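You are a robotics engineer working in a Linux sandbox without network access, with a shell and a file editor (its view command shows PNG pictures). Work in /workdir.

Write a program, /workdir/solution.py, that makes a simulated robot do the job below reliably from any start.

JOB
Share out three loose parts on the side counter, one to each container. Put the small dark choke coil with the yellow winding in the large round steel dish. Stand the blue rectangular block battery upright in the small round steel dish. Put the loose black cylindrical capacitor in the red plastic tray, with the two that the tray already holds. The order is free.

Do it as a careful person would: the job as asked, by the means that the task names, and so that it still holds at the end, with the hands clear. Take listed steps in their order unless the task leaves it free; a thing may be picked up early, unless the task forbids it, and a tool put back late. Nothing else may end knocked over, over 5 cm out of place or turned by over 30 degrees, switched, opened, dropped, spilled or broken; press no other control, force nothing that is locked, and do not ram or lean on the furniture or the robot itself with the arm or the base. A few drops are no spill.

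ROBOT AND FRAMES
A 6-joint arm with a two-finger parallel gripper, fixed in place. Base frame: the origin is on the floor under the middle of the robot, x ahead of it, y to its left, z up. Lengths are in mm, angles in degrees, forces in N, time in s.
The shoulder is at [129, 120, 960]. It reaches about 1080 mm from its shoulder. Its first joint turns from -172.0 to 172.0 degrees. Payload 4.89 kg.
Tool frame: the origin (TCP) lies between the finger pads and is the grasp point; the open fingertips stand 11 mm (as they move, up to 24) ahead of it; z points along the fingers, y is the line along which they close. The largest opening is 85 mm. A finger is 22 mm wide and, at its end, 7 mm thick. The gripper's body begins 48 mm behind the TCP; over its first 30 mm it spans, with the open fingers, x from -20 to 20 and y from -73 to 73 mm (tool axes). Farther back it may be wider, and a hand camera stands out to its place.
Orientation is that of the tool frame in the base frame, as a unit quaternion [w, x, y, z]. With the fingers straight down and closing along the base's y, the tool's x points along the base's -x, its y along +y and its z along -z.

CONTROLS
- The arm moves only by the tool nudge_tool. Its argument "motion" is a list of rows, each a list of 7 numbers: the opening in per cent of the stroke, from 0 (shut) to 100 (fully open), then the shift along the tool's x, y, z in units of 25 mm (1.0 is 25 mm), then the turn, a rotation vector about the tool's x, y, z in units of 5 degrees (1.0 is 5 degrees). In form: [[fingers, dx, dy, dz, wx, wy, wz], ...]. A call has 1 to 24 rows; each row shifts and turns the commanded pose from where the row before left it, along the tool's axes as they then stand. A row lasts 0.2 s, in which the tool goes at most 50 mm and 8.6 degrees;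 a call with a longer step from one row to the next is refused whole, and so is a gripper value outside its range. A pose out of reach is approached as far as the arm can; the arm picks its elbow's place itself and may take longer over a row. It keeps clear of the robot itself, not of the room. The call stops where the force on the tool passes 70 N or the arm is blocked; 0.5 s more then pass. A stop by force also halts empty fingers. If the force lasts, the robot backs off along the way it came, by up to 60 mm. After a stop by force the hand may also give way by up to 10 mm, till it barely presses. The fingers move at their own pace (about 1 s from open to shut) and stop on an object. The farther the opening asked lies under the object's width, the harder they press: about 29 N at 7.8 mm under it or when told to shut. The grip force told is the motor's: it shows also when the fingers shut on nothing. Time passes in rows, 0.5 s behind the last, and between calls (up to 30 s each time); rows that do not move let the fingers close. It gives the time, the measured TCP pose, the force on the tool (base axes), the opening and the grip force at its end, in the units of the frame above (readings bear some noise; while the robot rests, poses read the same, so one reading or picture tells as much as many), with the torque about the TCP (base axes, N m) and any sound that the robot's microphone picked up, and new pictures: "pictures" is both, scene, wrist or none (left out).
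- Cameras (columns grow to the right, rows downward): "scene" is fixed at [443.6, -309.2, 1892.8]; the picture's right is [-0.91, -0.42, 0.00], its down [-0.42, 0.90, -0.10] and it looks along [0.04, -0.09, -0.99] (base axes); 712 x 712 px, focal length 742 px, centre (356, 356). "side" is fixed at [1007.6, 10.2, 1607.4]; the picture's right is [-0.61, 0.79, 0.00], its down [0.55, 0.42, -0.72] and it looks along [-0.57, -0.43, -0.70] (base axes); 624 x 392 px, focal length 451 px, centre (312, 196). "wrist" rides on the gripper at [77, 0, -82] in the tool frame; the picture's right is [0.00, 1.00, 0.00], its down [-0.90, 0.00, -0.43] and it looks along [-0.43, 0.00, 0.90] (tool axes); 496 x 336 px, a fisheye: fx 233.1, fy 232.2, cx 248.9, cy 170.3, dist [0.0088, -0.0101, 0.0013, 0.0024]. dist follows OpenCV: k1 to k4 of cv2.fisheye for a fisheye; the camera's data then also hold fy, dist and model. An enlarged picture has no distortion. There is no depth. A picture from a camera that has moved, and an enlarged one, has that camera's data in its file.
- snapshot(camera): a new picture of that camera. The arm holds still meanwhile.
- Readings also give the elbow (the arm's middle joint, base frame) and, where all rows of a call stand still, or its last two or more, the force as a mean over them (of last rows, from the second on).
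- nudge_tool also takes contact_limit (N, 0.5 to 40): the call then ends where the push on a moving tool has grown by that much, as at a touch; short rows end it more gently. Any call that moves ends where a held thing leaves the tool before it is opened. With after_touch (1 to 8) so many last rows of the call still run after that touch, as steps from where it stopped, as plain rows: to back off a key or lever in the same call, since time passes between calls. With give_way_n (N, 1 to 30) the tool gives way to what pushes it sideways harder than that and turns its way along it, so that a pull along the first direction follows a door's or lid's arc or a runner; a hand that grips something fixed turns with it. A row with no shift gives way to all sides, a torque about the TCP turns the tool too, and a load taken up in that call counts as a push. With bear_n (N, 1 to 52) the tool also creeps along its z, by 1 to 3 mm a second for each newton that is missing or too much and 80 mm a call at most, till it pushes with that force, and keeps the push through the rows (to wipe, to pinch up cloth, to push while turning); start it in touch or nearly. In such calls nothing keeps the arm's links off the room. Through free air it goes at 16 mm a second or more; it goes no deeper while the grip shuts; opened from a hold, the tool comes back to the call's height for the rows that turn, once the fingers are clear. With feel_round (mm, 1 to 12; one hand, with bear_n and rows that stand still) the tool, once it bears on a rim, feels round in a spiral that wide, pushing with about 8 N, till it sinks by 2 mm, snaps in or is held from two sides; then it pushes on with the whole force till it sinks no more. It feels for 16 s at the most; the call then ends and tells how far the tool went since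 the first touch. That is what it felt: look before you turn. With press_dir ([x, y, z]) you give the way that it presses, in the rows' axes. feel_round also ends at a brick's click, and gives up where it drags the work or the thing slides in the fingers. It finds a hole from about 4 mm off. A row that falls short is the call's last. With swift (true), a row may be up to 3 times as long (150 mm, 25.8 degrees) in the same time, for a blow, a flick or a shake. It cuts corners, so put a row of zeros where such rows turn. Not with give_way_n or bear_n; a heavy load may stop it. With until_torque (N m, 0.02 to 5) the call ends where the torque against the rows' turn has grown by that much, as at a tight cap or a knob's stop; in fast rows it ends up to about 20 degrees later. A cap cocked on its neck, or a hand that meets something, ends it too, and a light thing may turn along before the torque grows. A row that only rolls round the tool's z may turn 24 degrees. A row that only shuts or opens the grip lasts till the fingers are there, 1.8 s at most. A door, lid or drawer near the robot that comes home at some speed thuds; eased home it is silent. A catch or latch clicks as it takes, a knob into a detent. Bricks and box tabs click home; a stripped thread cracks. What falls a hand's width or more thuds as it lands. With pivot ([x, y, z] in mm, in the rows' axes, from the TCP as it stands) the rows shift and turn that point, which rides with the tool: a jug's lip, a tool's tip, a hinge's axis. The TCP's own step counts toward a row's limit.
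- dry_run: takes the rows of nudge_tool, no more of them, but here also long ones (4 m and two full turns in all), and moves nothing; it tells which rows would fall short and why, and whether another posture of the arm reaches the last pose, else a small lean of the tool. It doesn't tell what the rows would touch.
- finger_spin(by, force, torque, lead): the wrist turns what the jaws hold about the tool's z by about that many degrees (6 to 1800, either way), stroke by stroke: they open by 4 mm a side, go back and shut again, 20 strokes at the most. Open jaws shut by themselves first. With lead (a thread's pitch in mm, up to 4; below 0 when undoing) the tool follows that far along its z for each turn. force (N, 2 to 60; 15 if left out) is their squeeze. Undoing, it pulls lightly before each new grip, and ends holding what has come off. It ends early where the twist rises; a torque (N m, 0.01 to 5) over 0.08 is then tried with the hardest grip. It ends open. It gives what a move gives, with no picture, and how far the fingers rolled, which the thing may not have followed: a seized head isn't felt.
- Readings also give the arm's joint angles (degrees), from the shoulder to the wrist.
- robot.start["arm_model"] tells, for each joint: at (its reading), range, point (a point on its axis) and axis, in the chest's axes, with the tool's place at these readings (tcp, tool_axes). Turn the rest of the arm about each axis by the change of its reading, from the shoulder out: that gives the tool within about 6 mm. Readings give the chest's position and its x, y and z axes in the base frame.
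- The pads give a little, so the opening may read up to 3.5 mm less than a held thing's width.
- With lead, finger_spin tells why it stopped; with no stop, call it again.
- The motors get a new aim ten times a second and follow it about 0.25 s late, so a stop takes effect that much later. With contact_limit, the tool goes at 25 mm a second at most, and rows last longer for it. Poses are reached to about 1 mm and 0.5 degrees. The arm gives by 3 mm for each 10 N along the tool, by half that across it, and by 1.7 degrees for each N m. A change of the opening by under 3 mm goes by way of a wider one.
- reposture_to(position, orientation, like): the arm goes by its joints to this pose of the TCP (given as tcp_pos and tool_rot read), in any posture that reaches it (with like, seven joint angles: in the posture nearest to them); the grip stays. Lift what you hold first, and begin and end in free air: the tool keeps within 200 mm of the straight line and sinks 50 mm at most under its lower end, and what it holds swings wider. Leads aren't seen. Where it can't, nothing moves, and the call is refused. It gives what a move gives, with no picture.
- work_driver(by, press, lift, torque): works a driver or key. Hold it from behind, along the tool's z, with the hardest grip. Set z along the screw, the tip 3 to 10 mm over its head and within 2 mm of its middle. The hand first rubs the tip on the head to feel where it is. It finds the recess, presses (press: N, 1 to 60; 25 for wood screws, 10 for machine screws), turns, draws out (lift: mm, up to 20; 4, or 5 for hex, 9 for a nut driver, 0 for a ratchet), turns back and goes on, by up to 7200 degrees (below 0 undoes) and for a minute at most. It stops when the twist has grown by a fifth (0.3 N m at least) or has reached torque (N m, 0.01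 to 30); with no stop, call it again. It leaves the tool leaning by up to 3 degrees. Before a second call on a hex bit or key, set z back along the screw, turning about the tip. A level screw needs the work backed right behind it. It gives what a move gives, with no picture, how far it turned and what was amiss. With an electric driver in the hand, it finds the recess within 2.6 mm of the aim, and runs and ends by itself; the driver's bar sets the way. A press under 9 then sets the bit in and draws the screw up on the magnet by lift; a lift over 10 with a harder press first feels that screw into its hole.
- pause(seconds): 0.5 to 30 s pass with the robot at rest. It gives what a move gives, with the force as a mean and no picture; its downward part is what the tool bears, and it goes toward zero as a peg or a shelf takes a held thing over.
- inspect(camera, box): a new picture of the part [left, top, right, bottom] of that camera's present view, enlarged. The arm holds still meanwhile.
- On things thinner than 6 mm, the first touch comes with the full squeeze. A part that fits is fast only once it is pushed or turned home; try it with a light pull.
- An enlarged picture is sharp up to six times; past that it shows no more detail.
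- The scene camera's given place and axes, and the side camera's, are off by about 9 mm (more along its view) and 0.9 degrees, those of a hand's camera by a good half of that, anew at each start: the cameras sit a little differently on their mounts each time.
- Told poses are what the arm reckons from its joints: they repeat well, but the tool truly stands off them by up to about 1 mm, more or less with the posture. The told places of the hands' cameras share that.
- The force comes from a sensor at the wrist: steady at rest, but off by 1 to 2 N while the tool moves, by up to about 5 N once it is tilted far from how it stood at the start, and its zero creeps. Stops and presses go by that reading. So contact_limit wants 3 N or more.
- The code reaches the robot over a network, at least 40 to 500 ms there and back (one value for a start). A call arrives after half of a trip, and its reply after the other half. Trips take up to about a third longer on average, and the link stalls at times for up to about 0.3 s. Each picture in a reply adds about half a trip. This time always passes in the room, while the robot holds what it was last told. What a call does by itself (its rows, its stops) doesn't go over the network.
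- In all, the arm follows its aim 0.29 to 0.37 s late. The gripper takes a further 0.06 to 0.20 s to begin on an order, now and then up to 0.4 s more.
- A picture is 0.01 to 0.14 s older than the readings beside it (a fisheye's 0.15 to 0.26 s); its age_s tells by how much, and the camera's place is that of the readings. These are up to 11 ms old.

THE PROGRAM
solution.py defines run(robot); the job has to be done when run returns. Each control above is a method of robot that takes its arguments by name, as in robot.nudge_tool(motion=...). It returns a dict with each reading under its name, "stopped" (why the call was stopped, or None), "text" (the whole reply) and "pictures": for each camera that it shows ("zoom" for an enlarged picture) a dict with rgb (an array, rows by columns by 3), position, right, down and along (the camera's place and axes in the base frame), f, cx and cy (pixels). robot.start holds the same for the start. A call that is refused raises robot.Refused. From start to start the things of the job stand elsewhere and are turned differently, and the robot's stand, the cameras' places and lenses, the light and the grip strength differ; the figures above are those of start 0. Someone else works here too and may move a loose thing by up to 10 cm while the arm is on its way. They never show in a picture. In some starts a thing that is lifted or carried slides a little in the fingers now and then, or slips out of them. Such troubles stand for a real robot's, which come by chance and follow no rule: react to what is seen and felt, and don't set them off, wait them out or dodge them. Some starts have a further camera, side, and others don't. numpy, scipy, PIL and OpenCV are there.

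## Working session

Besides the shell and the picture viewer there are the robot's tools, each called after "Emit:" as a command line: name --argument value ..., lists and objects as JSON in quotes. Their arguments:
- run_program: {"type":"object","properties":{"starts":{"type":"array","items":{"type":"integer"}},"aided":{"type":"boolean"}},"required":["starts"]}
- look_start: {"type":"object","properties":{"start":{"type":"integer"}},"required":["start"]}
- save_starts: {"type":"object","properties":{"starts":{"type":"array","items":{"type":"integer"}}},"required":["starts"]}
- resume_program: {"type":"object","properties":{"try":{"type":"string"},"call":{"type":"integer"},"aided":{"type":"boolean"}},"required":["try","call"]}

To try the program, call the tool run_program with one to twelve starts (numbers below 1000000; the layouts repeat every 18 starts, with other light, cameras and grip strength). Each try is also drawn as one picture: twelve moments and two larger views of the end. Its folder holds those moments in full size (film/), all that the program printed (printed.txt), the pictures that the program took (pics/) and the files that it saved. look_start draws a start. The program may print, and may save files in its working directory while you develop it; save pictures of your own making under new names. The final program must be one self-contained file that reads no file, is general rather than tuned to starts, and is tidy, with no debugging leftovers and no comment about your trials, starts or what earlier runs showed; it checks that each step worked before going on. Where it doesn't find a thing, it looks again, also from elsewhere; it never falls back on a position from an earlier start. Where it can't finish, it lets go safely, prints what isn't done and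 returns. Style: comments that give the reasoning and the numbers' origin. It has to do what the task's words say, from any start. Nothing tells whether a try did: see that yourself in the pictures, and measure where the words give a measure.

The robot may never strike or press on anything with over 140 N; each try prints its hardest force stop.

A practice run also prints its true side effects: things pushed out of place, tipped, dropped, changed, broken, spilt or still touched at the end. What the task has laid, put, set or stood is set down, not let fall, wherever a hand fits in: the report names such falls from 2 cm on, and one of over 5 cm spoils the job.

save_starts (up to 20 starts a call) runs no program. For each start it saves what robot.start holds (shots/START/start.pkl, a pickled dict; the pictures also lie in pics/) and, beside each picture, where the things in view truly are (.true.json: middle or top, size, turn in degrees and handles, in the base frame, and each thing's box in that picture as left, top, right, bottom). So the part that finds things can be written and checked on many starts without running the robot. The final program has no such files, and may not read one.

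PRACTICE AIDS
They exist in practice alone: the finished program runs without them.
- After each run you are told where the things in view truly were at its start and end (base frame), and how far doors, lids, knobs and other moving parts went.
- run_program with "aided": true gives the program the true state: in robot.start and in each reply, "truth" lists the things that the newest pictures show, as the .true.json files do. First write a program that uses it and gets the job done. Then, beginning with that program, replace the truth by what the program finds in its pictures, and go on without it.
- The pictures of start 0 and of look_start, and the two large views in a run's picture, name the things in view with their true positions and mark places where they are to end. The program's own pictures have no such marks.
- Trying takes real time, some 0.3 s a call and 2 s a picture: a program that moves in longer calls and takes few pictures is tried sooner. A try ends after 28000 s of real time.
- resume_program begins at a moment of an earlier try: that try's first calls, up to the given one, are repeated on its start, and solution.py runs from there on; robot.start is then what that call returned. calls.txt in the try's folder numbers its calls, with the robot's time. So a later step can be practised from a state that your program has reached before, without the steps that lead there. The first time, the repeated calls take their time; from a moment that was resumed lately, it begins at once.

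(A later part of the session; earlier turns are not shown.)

View /workdir/tmp/a.png

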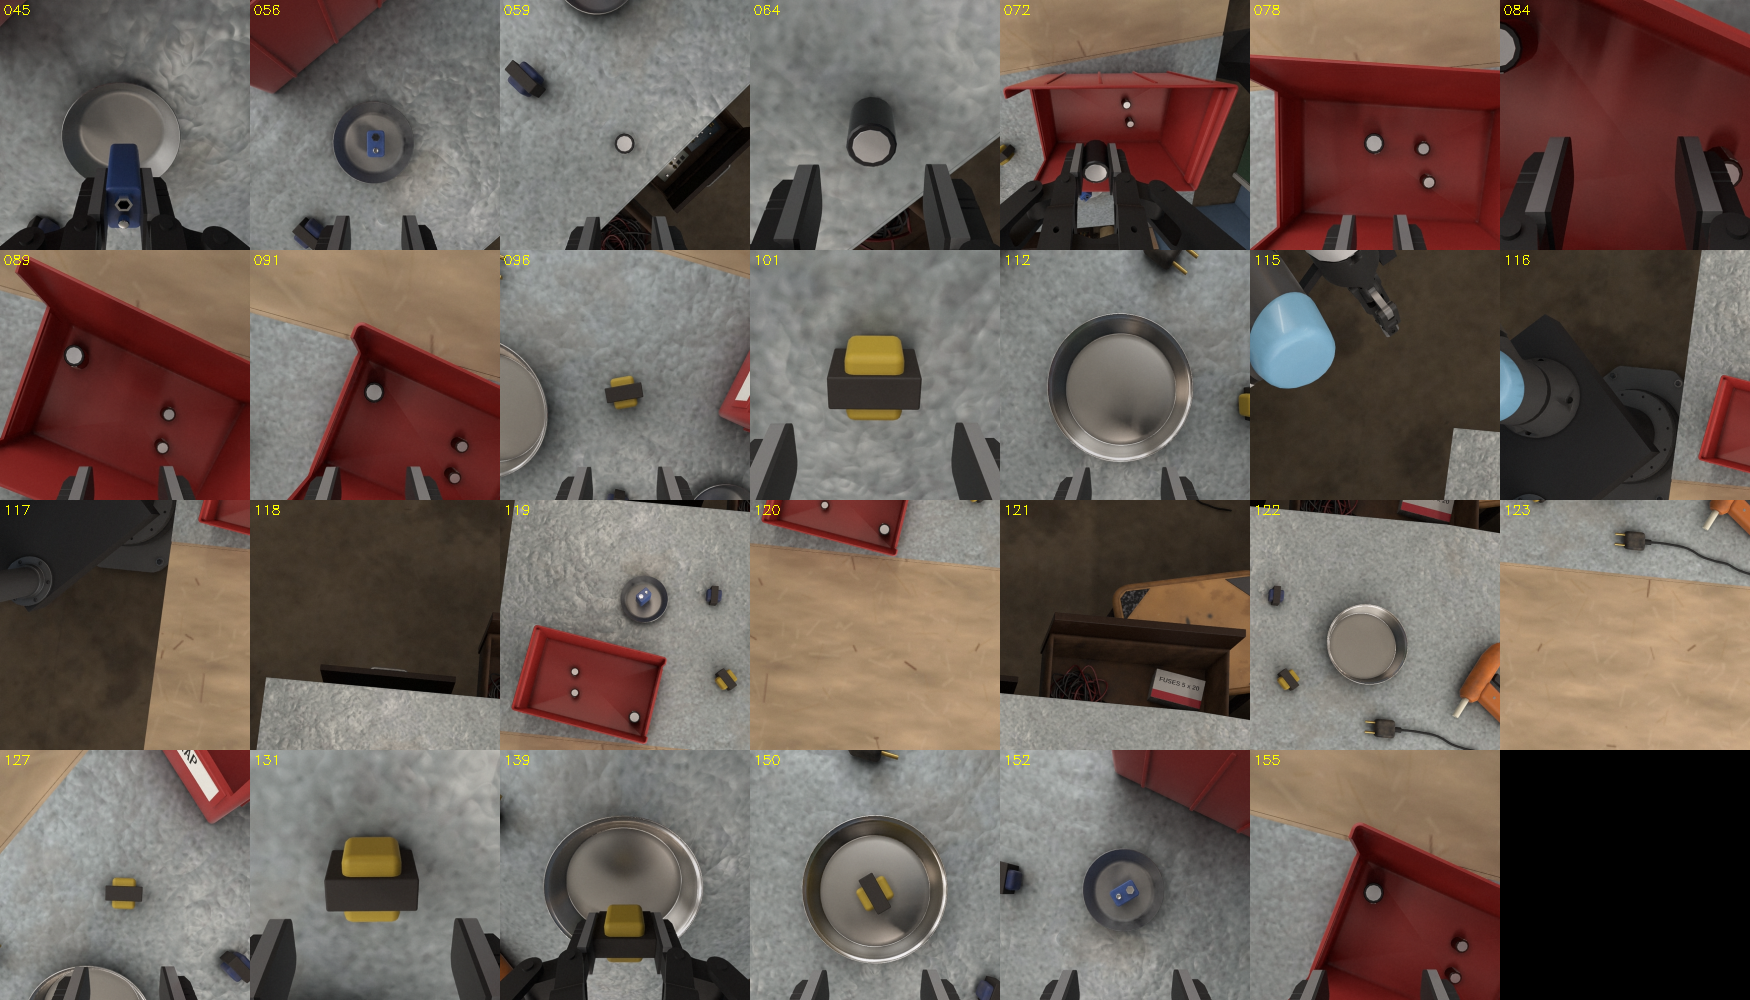

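Emit:
run_program --starts '[408,409,410,411,412,413,414,415,416]'

```text
start 408: the program ran to its end; ended at 214 s after 101 calls; force stops 0; side effects: none; picture: runs/018_start408/film.png
truly, at the start (base frame, mm): old choke middle [774.0, -450.0, 806.0], turned -147.0 degrees; sorting dish middle [462.0, -562.0, 811.0], turned 40.0 degrees; block battery middle [695.0, -459.0, 814.0], turned 162.0 degrees; screw dish top [556.0, -344.0, 794.0], turned -137.0 degrees; new capacitor middle [384.0, -394.0, 805.0], turned -149.0 degrees; scrap tray middle [332.0, -276.0, 852.0], turned 132.0 degrees; burst capacitor middle [323.0, -311.0, 803.0], turned 42.0 degrees; burst capacitor middle [291.0, -289.0, 803.0], turned 42.0 degrees
truly, at the end (base frame, mm): old choke middle [460.0, -560.0, 820.0], turned -150.0 degrees; sorting dish middle [462.0, -562.0, 811.0], turned 40.0 degrees; block battery middle [556.0, -343.0, 818.0], turned 166.0 degrees; screw dish top [556.0, -344.0, 794.0], turned -137.0 degrees; new capacitor middle [327.0, -250.0, 809.0], turned -124.0 degrees; scrap tray middle [332.0, -276.0, 852.0], turned 132.0 degrees
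truly, parts that move: glue gun trigger turns from 0 (shut) to 12 (open) degrees: -0 at the start, -0 to -0 on the way, -0 at the end; lead drawer slides from 0 (shut) to 290 (open) mm: 250 at the start, 250 to 250 on the way, 250 at the end
Done: each part was seen in its container.

start 409: the program ran to its end; ended at 222 s after 102 calls; force stops 0; side effects: none; picture: runs/018_start409/film.png
truly, at the start (base frame, mm): old choke middle [575.0, -414.0, 806.0], turned -53.0 degrees; sorting dish middle [688.0, -487.0, 811.0], turned 135.0 degrees; block battery middle [562.0, -170.0, 814.0], turned 84.0 degrees; screw dish top [456.0, -500.0, 794.0], turned -71.0 degrees; new capacitor middle [369.0, -256.0, 805.0], turned 76.0 degrees; scrap tray middle [272.0, -317.0, 852.0], turned -139.0 degrees; burst capacitor middle [285.0, -360.0, 803.0], turned 131.0 degrees; burst capacitor middle [307.0, -327.0, 803.0], turned 131.0 degrees; screw dish middle [456.0, -500.0, 800.0], turned -71.0 degrees
truly, at the end (base frame, mm): old choke middle [687.0, -488.0, 820.0], turned -59.0 degrees; sorting dish middle [688.0, -487.0, 811.0], turned 135.0 degrees; block battery middle [454.0, -501.0, 818.0], turned 90.0 degrees; screw dish top [456.0, -500.0, 794.0], turned -71.0 degrees; new capacitor middle [234.0, -347.0, 809.0], turned 48.0 degrees; scrap tray middle [272.0, -317.0, 852.0], turned -139.0 degrees
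truly, parts that move: top counter drawer slides from 0 (shut) to 290 (open) mm: 0 at the start, 0 to 0 on the way, 0 at the end; middle counter drawer slides from 0 (shut) to 290 (open) mm: 0 at the start, 0 to 0 on the way, 0 at the end; lead drawer slides from 0 (shut) to 290 (open) mm: 250 at the start, 250 to 250 on the way, 250 at the end
Done: each part was seen in its container.

start 410: the program ran to its end; ended at 213 s after 101 calls; force stops 0; side effects: none; picture: runs/018_start410/film.png
truly, at the start (base frame, mm): old choke middle [632.0, -450.0, 806.0], turned -52.0 degrees; sorting dish middle [745.0, -639.0, 811.0], turned -130.0 degrees; block battery middle [665.0, -276.0, 814.0], turned 2.0 degrees; screw dish top [501.0, -573.0, 794.0], turned 162.0 degrees; new capacitor middle [564.0, -426.0, 805.0], turned -117.0 degrees; scrap tray middle [337.0, -427.0, 852.0], turned 95.0 degrees; burst capacitor middle [295.0, -413.0, 803.0], turned 5.0 degrees; burst capacitor middle [309.0, -450.0, 803.0], turned 5.0 degrees
truly, at the end (base frame, mm): old choke middle [746.0, -640.0, 820.0], turned -60.0 degrees; sorting dish middle [745.0, -639.0, 811.0], turned -130.0 degrees; block battery middle [500.0, -572.0, 818.0], turned 0.0 degrees; screw dish top [501.0, -573.0, 794.0], turned 162.0 degrees; new capacitor middle [347.0, -400.0, 809.0], turned 164.0 degrees; scrap tray middle [337.0, -427.0, 852.0], turned 95.0 degrees
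truly, parts that move: lead drawer slides from 0 (shut) to 290 (open) mm: 250 at the start, 250 to 250 on the way, 250 at the end
Done: each part was seen in its container.

start 411: the program ran to its end; ended at 221 s after 110 calls; force stops 0; side effects: none; picture: runs/018_start411/film.png
truly, at the start (base frame, mm): old choke middle [863.0, -422.0, 806.0], turned -41.0 degrees; sorting dish middle [759.0, -614.0, 811.0], turned -37.0 degrees; block battery middle [637.0, -186.0, 814.0], turned -135.0 degrees; screw dish top [566.0, -481.0, 794.0], turned -165.0 degrees; new capacitor middle [774.0, -389.0, 805.0], turned 163.0 degrees; scrap tray middle [407.0, -310.0, 852.0], turned 110.0 degrees; burst capacitor middle [385.0, -339.0, 803.0], turned 20.0 degrees; burst capacitor middle [363.0, -307.0, 803.0], turned 20.0 degrees; screw dish middle [566.0, -481.0, 800.0], turned -165.0 degrees
truly, at the end (base frame, mm): old choke middle [760.0, -616.0, 820.0], turned -75.0 degrees; sorting dish middle [759.0, -614.0, 811.0], turned -37.0 degrees; block battery middle [565.0, -482.0, 818.0], turned -135.0 degrees; screw dish top [566.0, -481.0, 794.0], turned -165.0 degrees; new capacitor middle [411.0, -281.0, 809.0], turned -15.0 degrees; scrap tray middle [407.0, -310.0, 852.0], turned 110.0 degrees
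truly, parts that move: lead drawer slides from 0 (shut) to 290 (open) mm: 250 at the start, 250 to 250 on the way, 250 at the end; glue gun trigger turns from 0 (shut) to 12 (open) degrees: -0 at the start, -0 to -0 on the way, -0 at the end
capacitor: it is no longer where it was
Done: each part was seen in its container.

start 412: the program ran to its end; ended at 243 s after 110 calls; force stops 0; side effects: none; picture: runs/018_start412/film.png
truly, at the start (base frame, mm): old choke middle [747.0, -424.0, 806.0], turned 70.0 degrees; sorting dish middle [665.0, -580.0, 811.0], turned -135.0 degrees; block battery middle [586.0, -332.0, 814.0], turned -15.0 degrees; screw dish top [594.0, -440.0, 794.0], turned -133.0 degrees; new capacitor middle [531.0, -255.0, 805.0], turned 96.0 degrees; scrap tray middle [352.0, -411.0, 852.0], turned -29.0 degrees
truly, at the end (base frame, mm): old choke middle [664.0, -580.0, 820.0], turned 75.0 degrees; sorting dish middle [665.0, -580.0, 811.0], turned -135.0 degrees; block battery middle [593.0, -440.0, 818.0], turned -15.0 degrees; screw dish top [594.0, -440.0, 794.0], turned -133.0 degrees; new capacitor middle [319.0, -422.0, 809.0], turned 81.0 degrees; scrap tray middle [352.0, -411.0, 852.0], turned -29.0 degrees
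truly, parts that move: top counter drawer slides from 0 (shut) to 290 (open) mm: 0 at the start, 0 to 0 on the way, 0 at the end; middle counter drawer slides from 0 (shut) to 290 (open) mm: 0 at the start, 0 to 0 on the way, 0 at the end; lead drawer slides from 0 (shut) to 290 (open) mm: 250 at the start, 250 to 250 on the way, 250 at the end; glue gun trigger turns from 0 (shut) to 12 (open) degrees: -0 at the start, -0 to -0 on the way, -0 at the end
choke: it is no longer where it was
Done: each part was seen in its container.

start 413: the program ran to its end; ended at 237 s after 113 calls; force stops 0; side effects: none; picture: runs/018_start413/film.png
truly, at the start (base frame, mm): old choke middle [663.0, -383.0, 806.0], turned 118.0 degrees; sorting dish middle [562.0, -536.0, 811.0], turned 49.0 degrees; block battery middle [808.0, -551.0, 814.0], turned 23.0 degrees; screw dish top [590.0, -322.0, 794.0], turned 145.0 degrees; new capacitor middle [728.0, -283.0, 805.0], turned -135.0 degrees; scrap tray middle [417.0, -361.0, 852.0], turned -135.0 degrees
truly, at the end (base frame, mm): old choke middle [560.0, -536.0, 820.0], turned 105.0 degrees; sorting dish middle [562.0, -536.0, 811.0], turned 49.0 degrees; block battery middle [591.0, -321.0, 818.0], turned 15.0 degrees; screw dish top [591.0, -322.0, 794.0], turned 145.0 degrees; new capacitor middle [390.0, -366.0, 809.0], turned 165.0 degrees; scrap tray middle [417.0, -361.0, 852.0], turned -135.0 degrees
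truly, parts that move: top counter drawer slides from 0 (shut) to 290 (open) mm: 0 at the start, 0 to 0 on the way, 0 at the end; glue gun trigger turns from 0 (shut) to 12 (open) degrees: -0 at the start, -0 to -0 on the way, -0 at the end; lead drawer slides from 0 (shut) to 290 (open) mm: 250 at the start, 250 to 250 on the way, 250 at the end; middle counter drawer slides from 0 (shut) to 290 (open) mm: 0 at the start, 0 to 0 on the way, 0 at the end
choke: it slipped out of the fingers
Done: each part was seen in its container.

start 414: the program ran to its end; ended at 240 s after 111 calls; force stops 0; side effects: none; picture: runs/018_start414/film.png
truly, at the start (base frame, mm): old choke middle [823.0, -414.0, 806.0], turned 145.0 degrees; sorting dish middle [696.0, -607.0, 811.0], turned -91.0 degrees; block battery middle [690.0, -367.0, 814.0], turned -158.0 degrees; screw dish top [486.0, -528.0, 794.0], turned 3.0 degrees; new capacitor middle [610.0, -342.0, 805.0], turned 41.0 degrees; scrap tray middle [334.0, -392.0, 852.0], turned -64.0 degrees; burst capacitor middle [352.0, -361.0, 803.0], turned -154.0 degrees; burst capacitor middle [378.0, -390.0, 803.0], turned -154.0 degrees; screw dish middle [486.0, -528.0, 800.0], turned 3.0 degrees
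truly, at the end (base frame, mm): old choke middle [697.0, -606.0, 820.0], turned 150.0 degrees; sorting dish middle [696.0, -607.0, 811.0], turned -91.0 degrees; block battery middle [487.0, -528.0, 818.0], turned -165.0 degrees; screw dish top [486.0, -528.0, 794.0], turned 3.0 degrees; new capacitor middle [301.0, -381.0, 809.0], turned -32.0 degrees; scrap tray middle [334.0, -392.0, 852.0], turned -64.0 degrees
truly, parts that move: top counter drawer slides from 0 (shut) to 290 (open) mm: 0 at the start, 0 to 0 on the way, 0 at the end; lead drawer slides from 0 (shut) to 290 (open) mm: 250 at the start, 250 to 250 on the way, 250 at the end; middle counter drawer slides from 0 (shut) to 290 (open) mm: 0 at the start, 0 to 0 on the way, 0 at the end; glue gun trigger turns from 0 (shut) to 12 (open) degrees: -0 at the start, -0 to -0 on the way, -0 at the end
capacitor: it is no longer where it was
Done: each part was seen in its container.

start 415: the program ran to its end; ended at 251 s after 110 calls; force stops 0; side effects: none; picture: runs/018_start415/film.png
truly, at the start (base frame, mm): old choke middle [620.0, -309.0, 806.0], turned -50.0 degrees; sorting dish middle [745.0, -585.0, 811.0], turned 96.0 degrees; block battery middle [653.0, -270.0, 814.0], turned 155.0 degrees; screw dish top [488.0, -513.0, 794.0], turned 62.0 degrees; new capacitor middle [646.0, -347.0, 805.0], turned 41.0 degrees; scrap tray middle [326.0, -354.0, 852.0], turned -60.0 degrees; burst capacitor middle [370.0, -350.0, 803.0], turned -150.0 degrees; burst capacitor middle [342.0, -322.0, 803.0], turned -150.0 degrees
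truly, at the end (base frame, mm): old choke middle [744.0, -584.0, 820.0], turned -45.0 degrees; sorting dish middle [745.0, -585.0, 811.0], turned 96.0 degrees; block battery middle [488.0, -514.0, 818.0], turned 120.0 degrees; screw dish top [488.0, -513.0, 794.0], turned 62.0 degrees; new capacitor middle [291.0, -348.0, 809.0], turned 47.0 degrees; scrap tray middle [326.0, -354.0, 852.0], turned -60.0 degrees
truly, parts that move: glue gun trigger turns from 0 (shut) to 12 (open) degrees: -0 at the start, -0 to -0 on the way, -0 at the end; lead drawer slides from 0 (shut) to 290 (open) mm: 250 at the start, 250 to 250 on the way, 250 at the end
capacitor: it is no longer where it was
Done: each part was seen in its container.

start 416: the program ran to its end; ended at 243 s after 113 calls; force stops 0; side effects: none; picture: runs/018_start416/film.png
truly, at the start (base frame, mm): old choke middle [859.0, -310.0, 806.0], turned 69.0 degrees; sorting dish middle [792.0, -503.0, 811.0], turned -49.0 degrees; block battery middle [656.0, -466.0, 814.0], turned 62.0 degrees; screw dish top [583.0, -580.0, 794.0], turned -174.0 degrees; new capacitor middle [635.0, -89.0, 805.0], turned 33.0 degrees; scrap tray middle [483.0, -169.0, 852.0], turned -159.0 degrees
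truly, at the end (base frame, mm): old choke middle [793.0, -504.0, 821.0], turned 75.0 degrees; sorting dish middle [792.0, -503.0, 811.0], turned -49.0 degrees; block battery middle [582.0, -580.0, 818.0], turned 60.0 degrees; screw dish top [583.0, -580.0, 794.0], turned -174.0 degrees; new capacitor middle [456.0, -166.0, 809.0], turned -19.0 degrees; scrap tray middle [483.0, -169.0, 852.0], turned -159.0 degrees
truly, parts that move: top counter drawer slides from 0 (shut) to 290 (open) mm: 0 at the start, 0 to 0 on the way, 0 at the end; glue gun trigger turns from 0 (shut) to 12 (open) degrees: -0 at the start, -0 to -0 on the way, -0 at the end; middle counter drawer slides from 0 (shut) to 290 (open) mm: 0 at the start, 0 to 0 on the way, 0 at the end; lead drawer slides from 0 (shut) to 290 (open) mm: 250 at the start, 250 to 250 on the way, 250 at the end
choke: it slipped out of the fingers
Done: each part was seen in its container.
```

```bash
cd /workdir && md5sum solution.py tmp/final_candidate.py && wc -l solution.py && python3 -m py_compile solution.py && ls runs | tail -20 && grep -nE "open\(|pickle|truth|imwrite|\.save\(" solution.py
```

```text
940660094048c1529045e4883059ff59  solution.py
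940660094048c1529045e4883059ff59  tmp/final_candidate.py
1343 solution.py
016_start307
016_start308
017_start399
017_start400
017_start401
017_start402
017_start403
017_start404
017_start405
017_start406
017_start407
018_start408
018_start409
018_start410
018_start411
018_start412
018_start413
018_start414
018_start415
018_start416
```

```bash
cd /workdir && for d in runs/017_start* runs/018_start*; do echo "== $d"; ls $d | tr '\n' ' '; echo; tail -4 $d/printed.txt; done
```

```text
== runs/017_start399
calls.txt film film.png pics printed.txt solution.py 
capacitor: it slipped out of the fingers
choke: it is no longer where it was
Done: each part was seen in its container.
== runs/017_start400
calls.txt film film.png pics printed.txt solution.py 
capacitor: it is no longer where it was
capacitor: it is hemmed in
choke: it slipped out of the fingers
Done: each part was seen in its container.
== runs/017_start401
calls.txt film film.png pics printed.txt solution.py 
choke: it slipped out of the fingers
Done: each part was seen in its container.
== runs/017_start402
calls.txt film film.png pics printed.txt solution.py 
choke: it is no longer where it was
Done: each part was seen in its container.
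== runs/017_start403
calls.txt film film.png pics printed.txt solution.py 
Done: each part was seen in its container.
== runs/017_start404
calls.txt film film.png pics printed.txt solution.py 
capacitor: it slipped out of the fingers
Done: each part was seen in its container.
== runs/017_start405
calls.txt film film.png pics printed.txt solution.py 
battery: it slipped out of the fingers
capacitor: it slipped out of the fingers
Done: each part was seen in its container.
== runs/017_start406
calls.txt film film.png pics printed.txt solution.py 
choke: it slipped out of the fingers
Done: each part was seen in its container.
== runs/017_start407
calls.txt film film.png pics printed.txt solution.py 
capacitor: it is hemmed in
choke: it slipped out of the fingers
choke: it is no longer where it was
Done: each part was seen in its container.
== runs/018_start408
calls.txt film film.png pics printed.txt solution.py 
Done: each part was seen in its container.
== runs/018_start409
calls.txt film film.png pics printed.txt solution.py 
Done: each part was seen in its container.
== runs/018_start410
calls.txt film film.png pics printed.txt solution.py 
Done: each part was seen in its container.
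== runs/018_start411
calls.txt film film.png pics printed.txt solution.py 
capacitor: it is no longer where it was
Done: each part was seen in its container.
== runs/018_start412
calls.txt film film.png pics printed.txt solution.py 
choke: it is no longer where it was
Done: each part was seen in its container.
== runs/018_start413
calls.txt film film.png pics printed.txt solution.py 
choke: it slipped out of the fingers
Done: each part was seen in its container.
== runs/018_start414
calls.txt film film.png pics printed.txt solution.py 
capacitor: it is no longer where it was
Done: each part was seen in its container.
== runs/018_start415
calls.txt film film.png pics printed.txt solution.py 
capacitor: it is no longer where it was
Done: each part was seen in its container.
== runs/018_start416
calls.txt film film.png pics printed.txt solution.py 
choke: it slipped out of the fingers
Done: each part was seen in its container.
```

```bash
cd /workdir && md5sum runs/017_start*/solution.py runs/018_start*/solution.py | awk '{print $1}' | sort | uniq -c; for s in 400 407; do echo "== $s"; cat runs/017_start$s/printed.txt; done; grep -c "slipped" runs/017_start*/printed.txt runs/018_start*/printed.txt
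```

```text
     18 940660094048c1529045e4883059ff59
== 400
capacitor: it slipped out of the fingers
capacitor: it is no longer where it was
capacitor: it is hemmed in
choke: it slipped out of the fingers
Done: each part was seen in its container.
== 407
capacitor: it slipped out of the fingers
capacitor: it slipped out of the fingers
capacitor: it is hemmed in
choke: it slipped out of the fingers
choke: it is no longer where it was
Done: each part was seen in its container.
runs/017_start399/printed.txt:1
runs/017_start400/printed.txt:2
runs/017_start401/printed.txt:1
runs/017_start402/printed.txt:0
runs/017_start403/printed.txt:0
runs/017_start404/printed.txt:1
runs/017_start405/printed.txt:2
runs/017_start406/printed.txt:1
runs/017_start407/printed.txt:3
runs/018_start408/printed.txt:0
runs/018_start409/printed.txt:0
runs/018_start410/printed.txt:0
runs/018_start411/printed.txt:0
runs/018_start412/printed.txt:0
runs/018_start413/printed.txt:1
runs/018_start414/printed.txt:0
runs/018_start415/printed.txt:0
runs/018_start416/printed.txt:1
```

View /workdir/runs/017_start407/film.png

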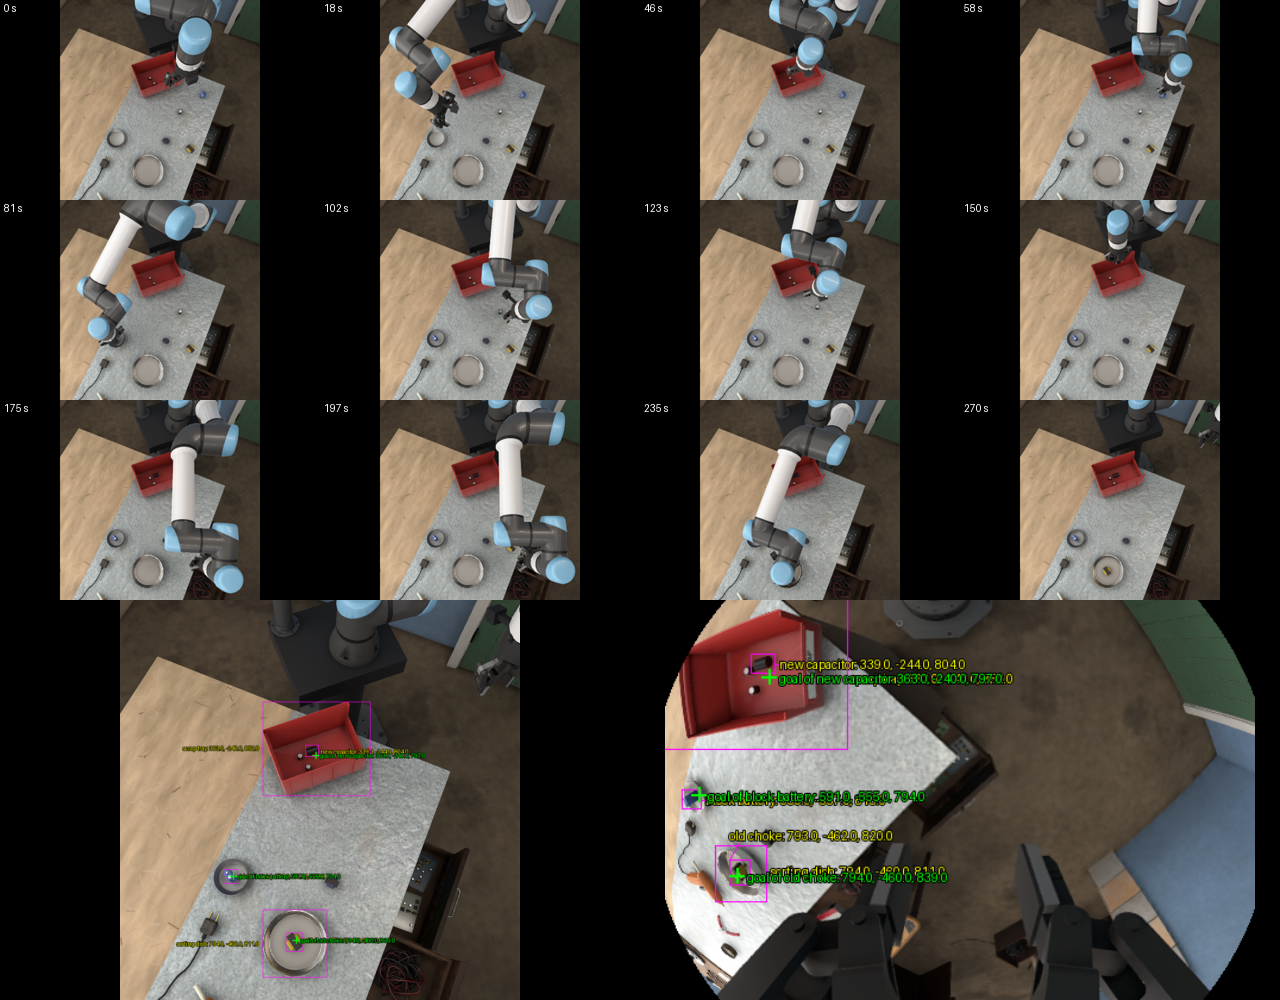

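View /workdir/runs/018_start416/film.png

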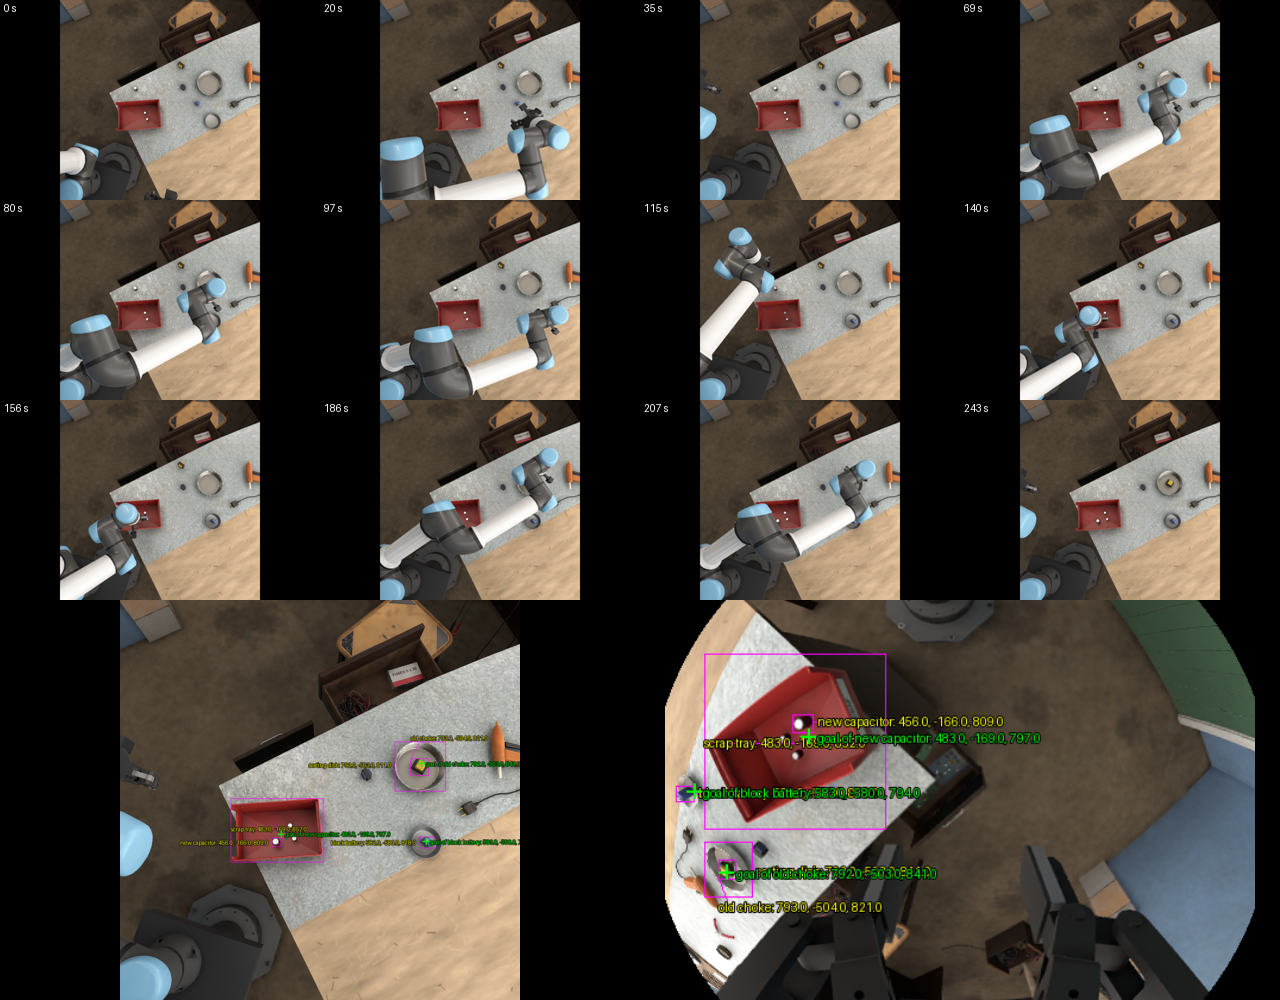

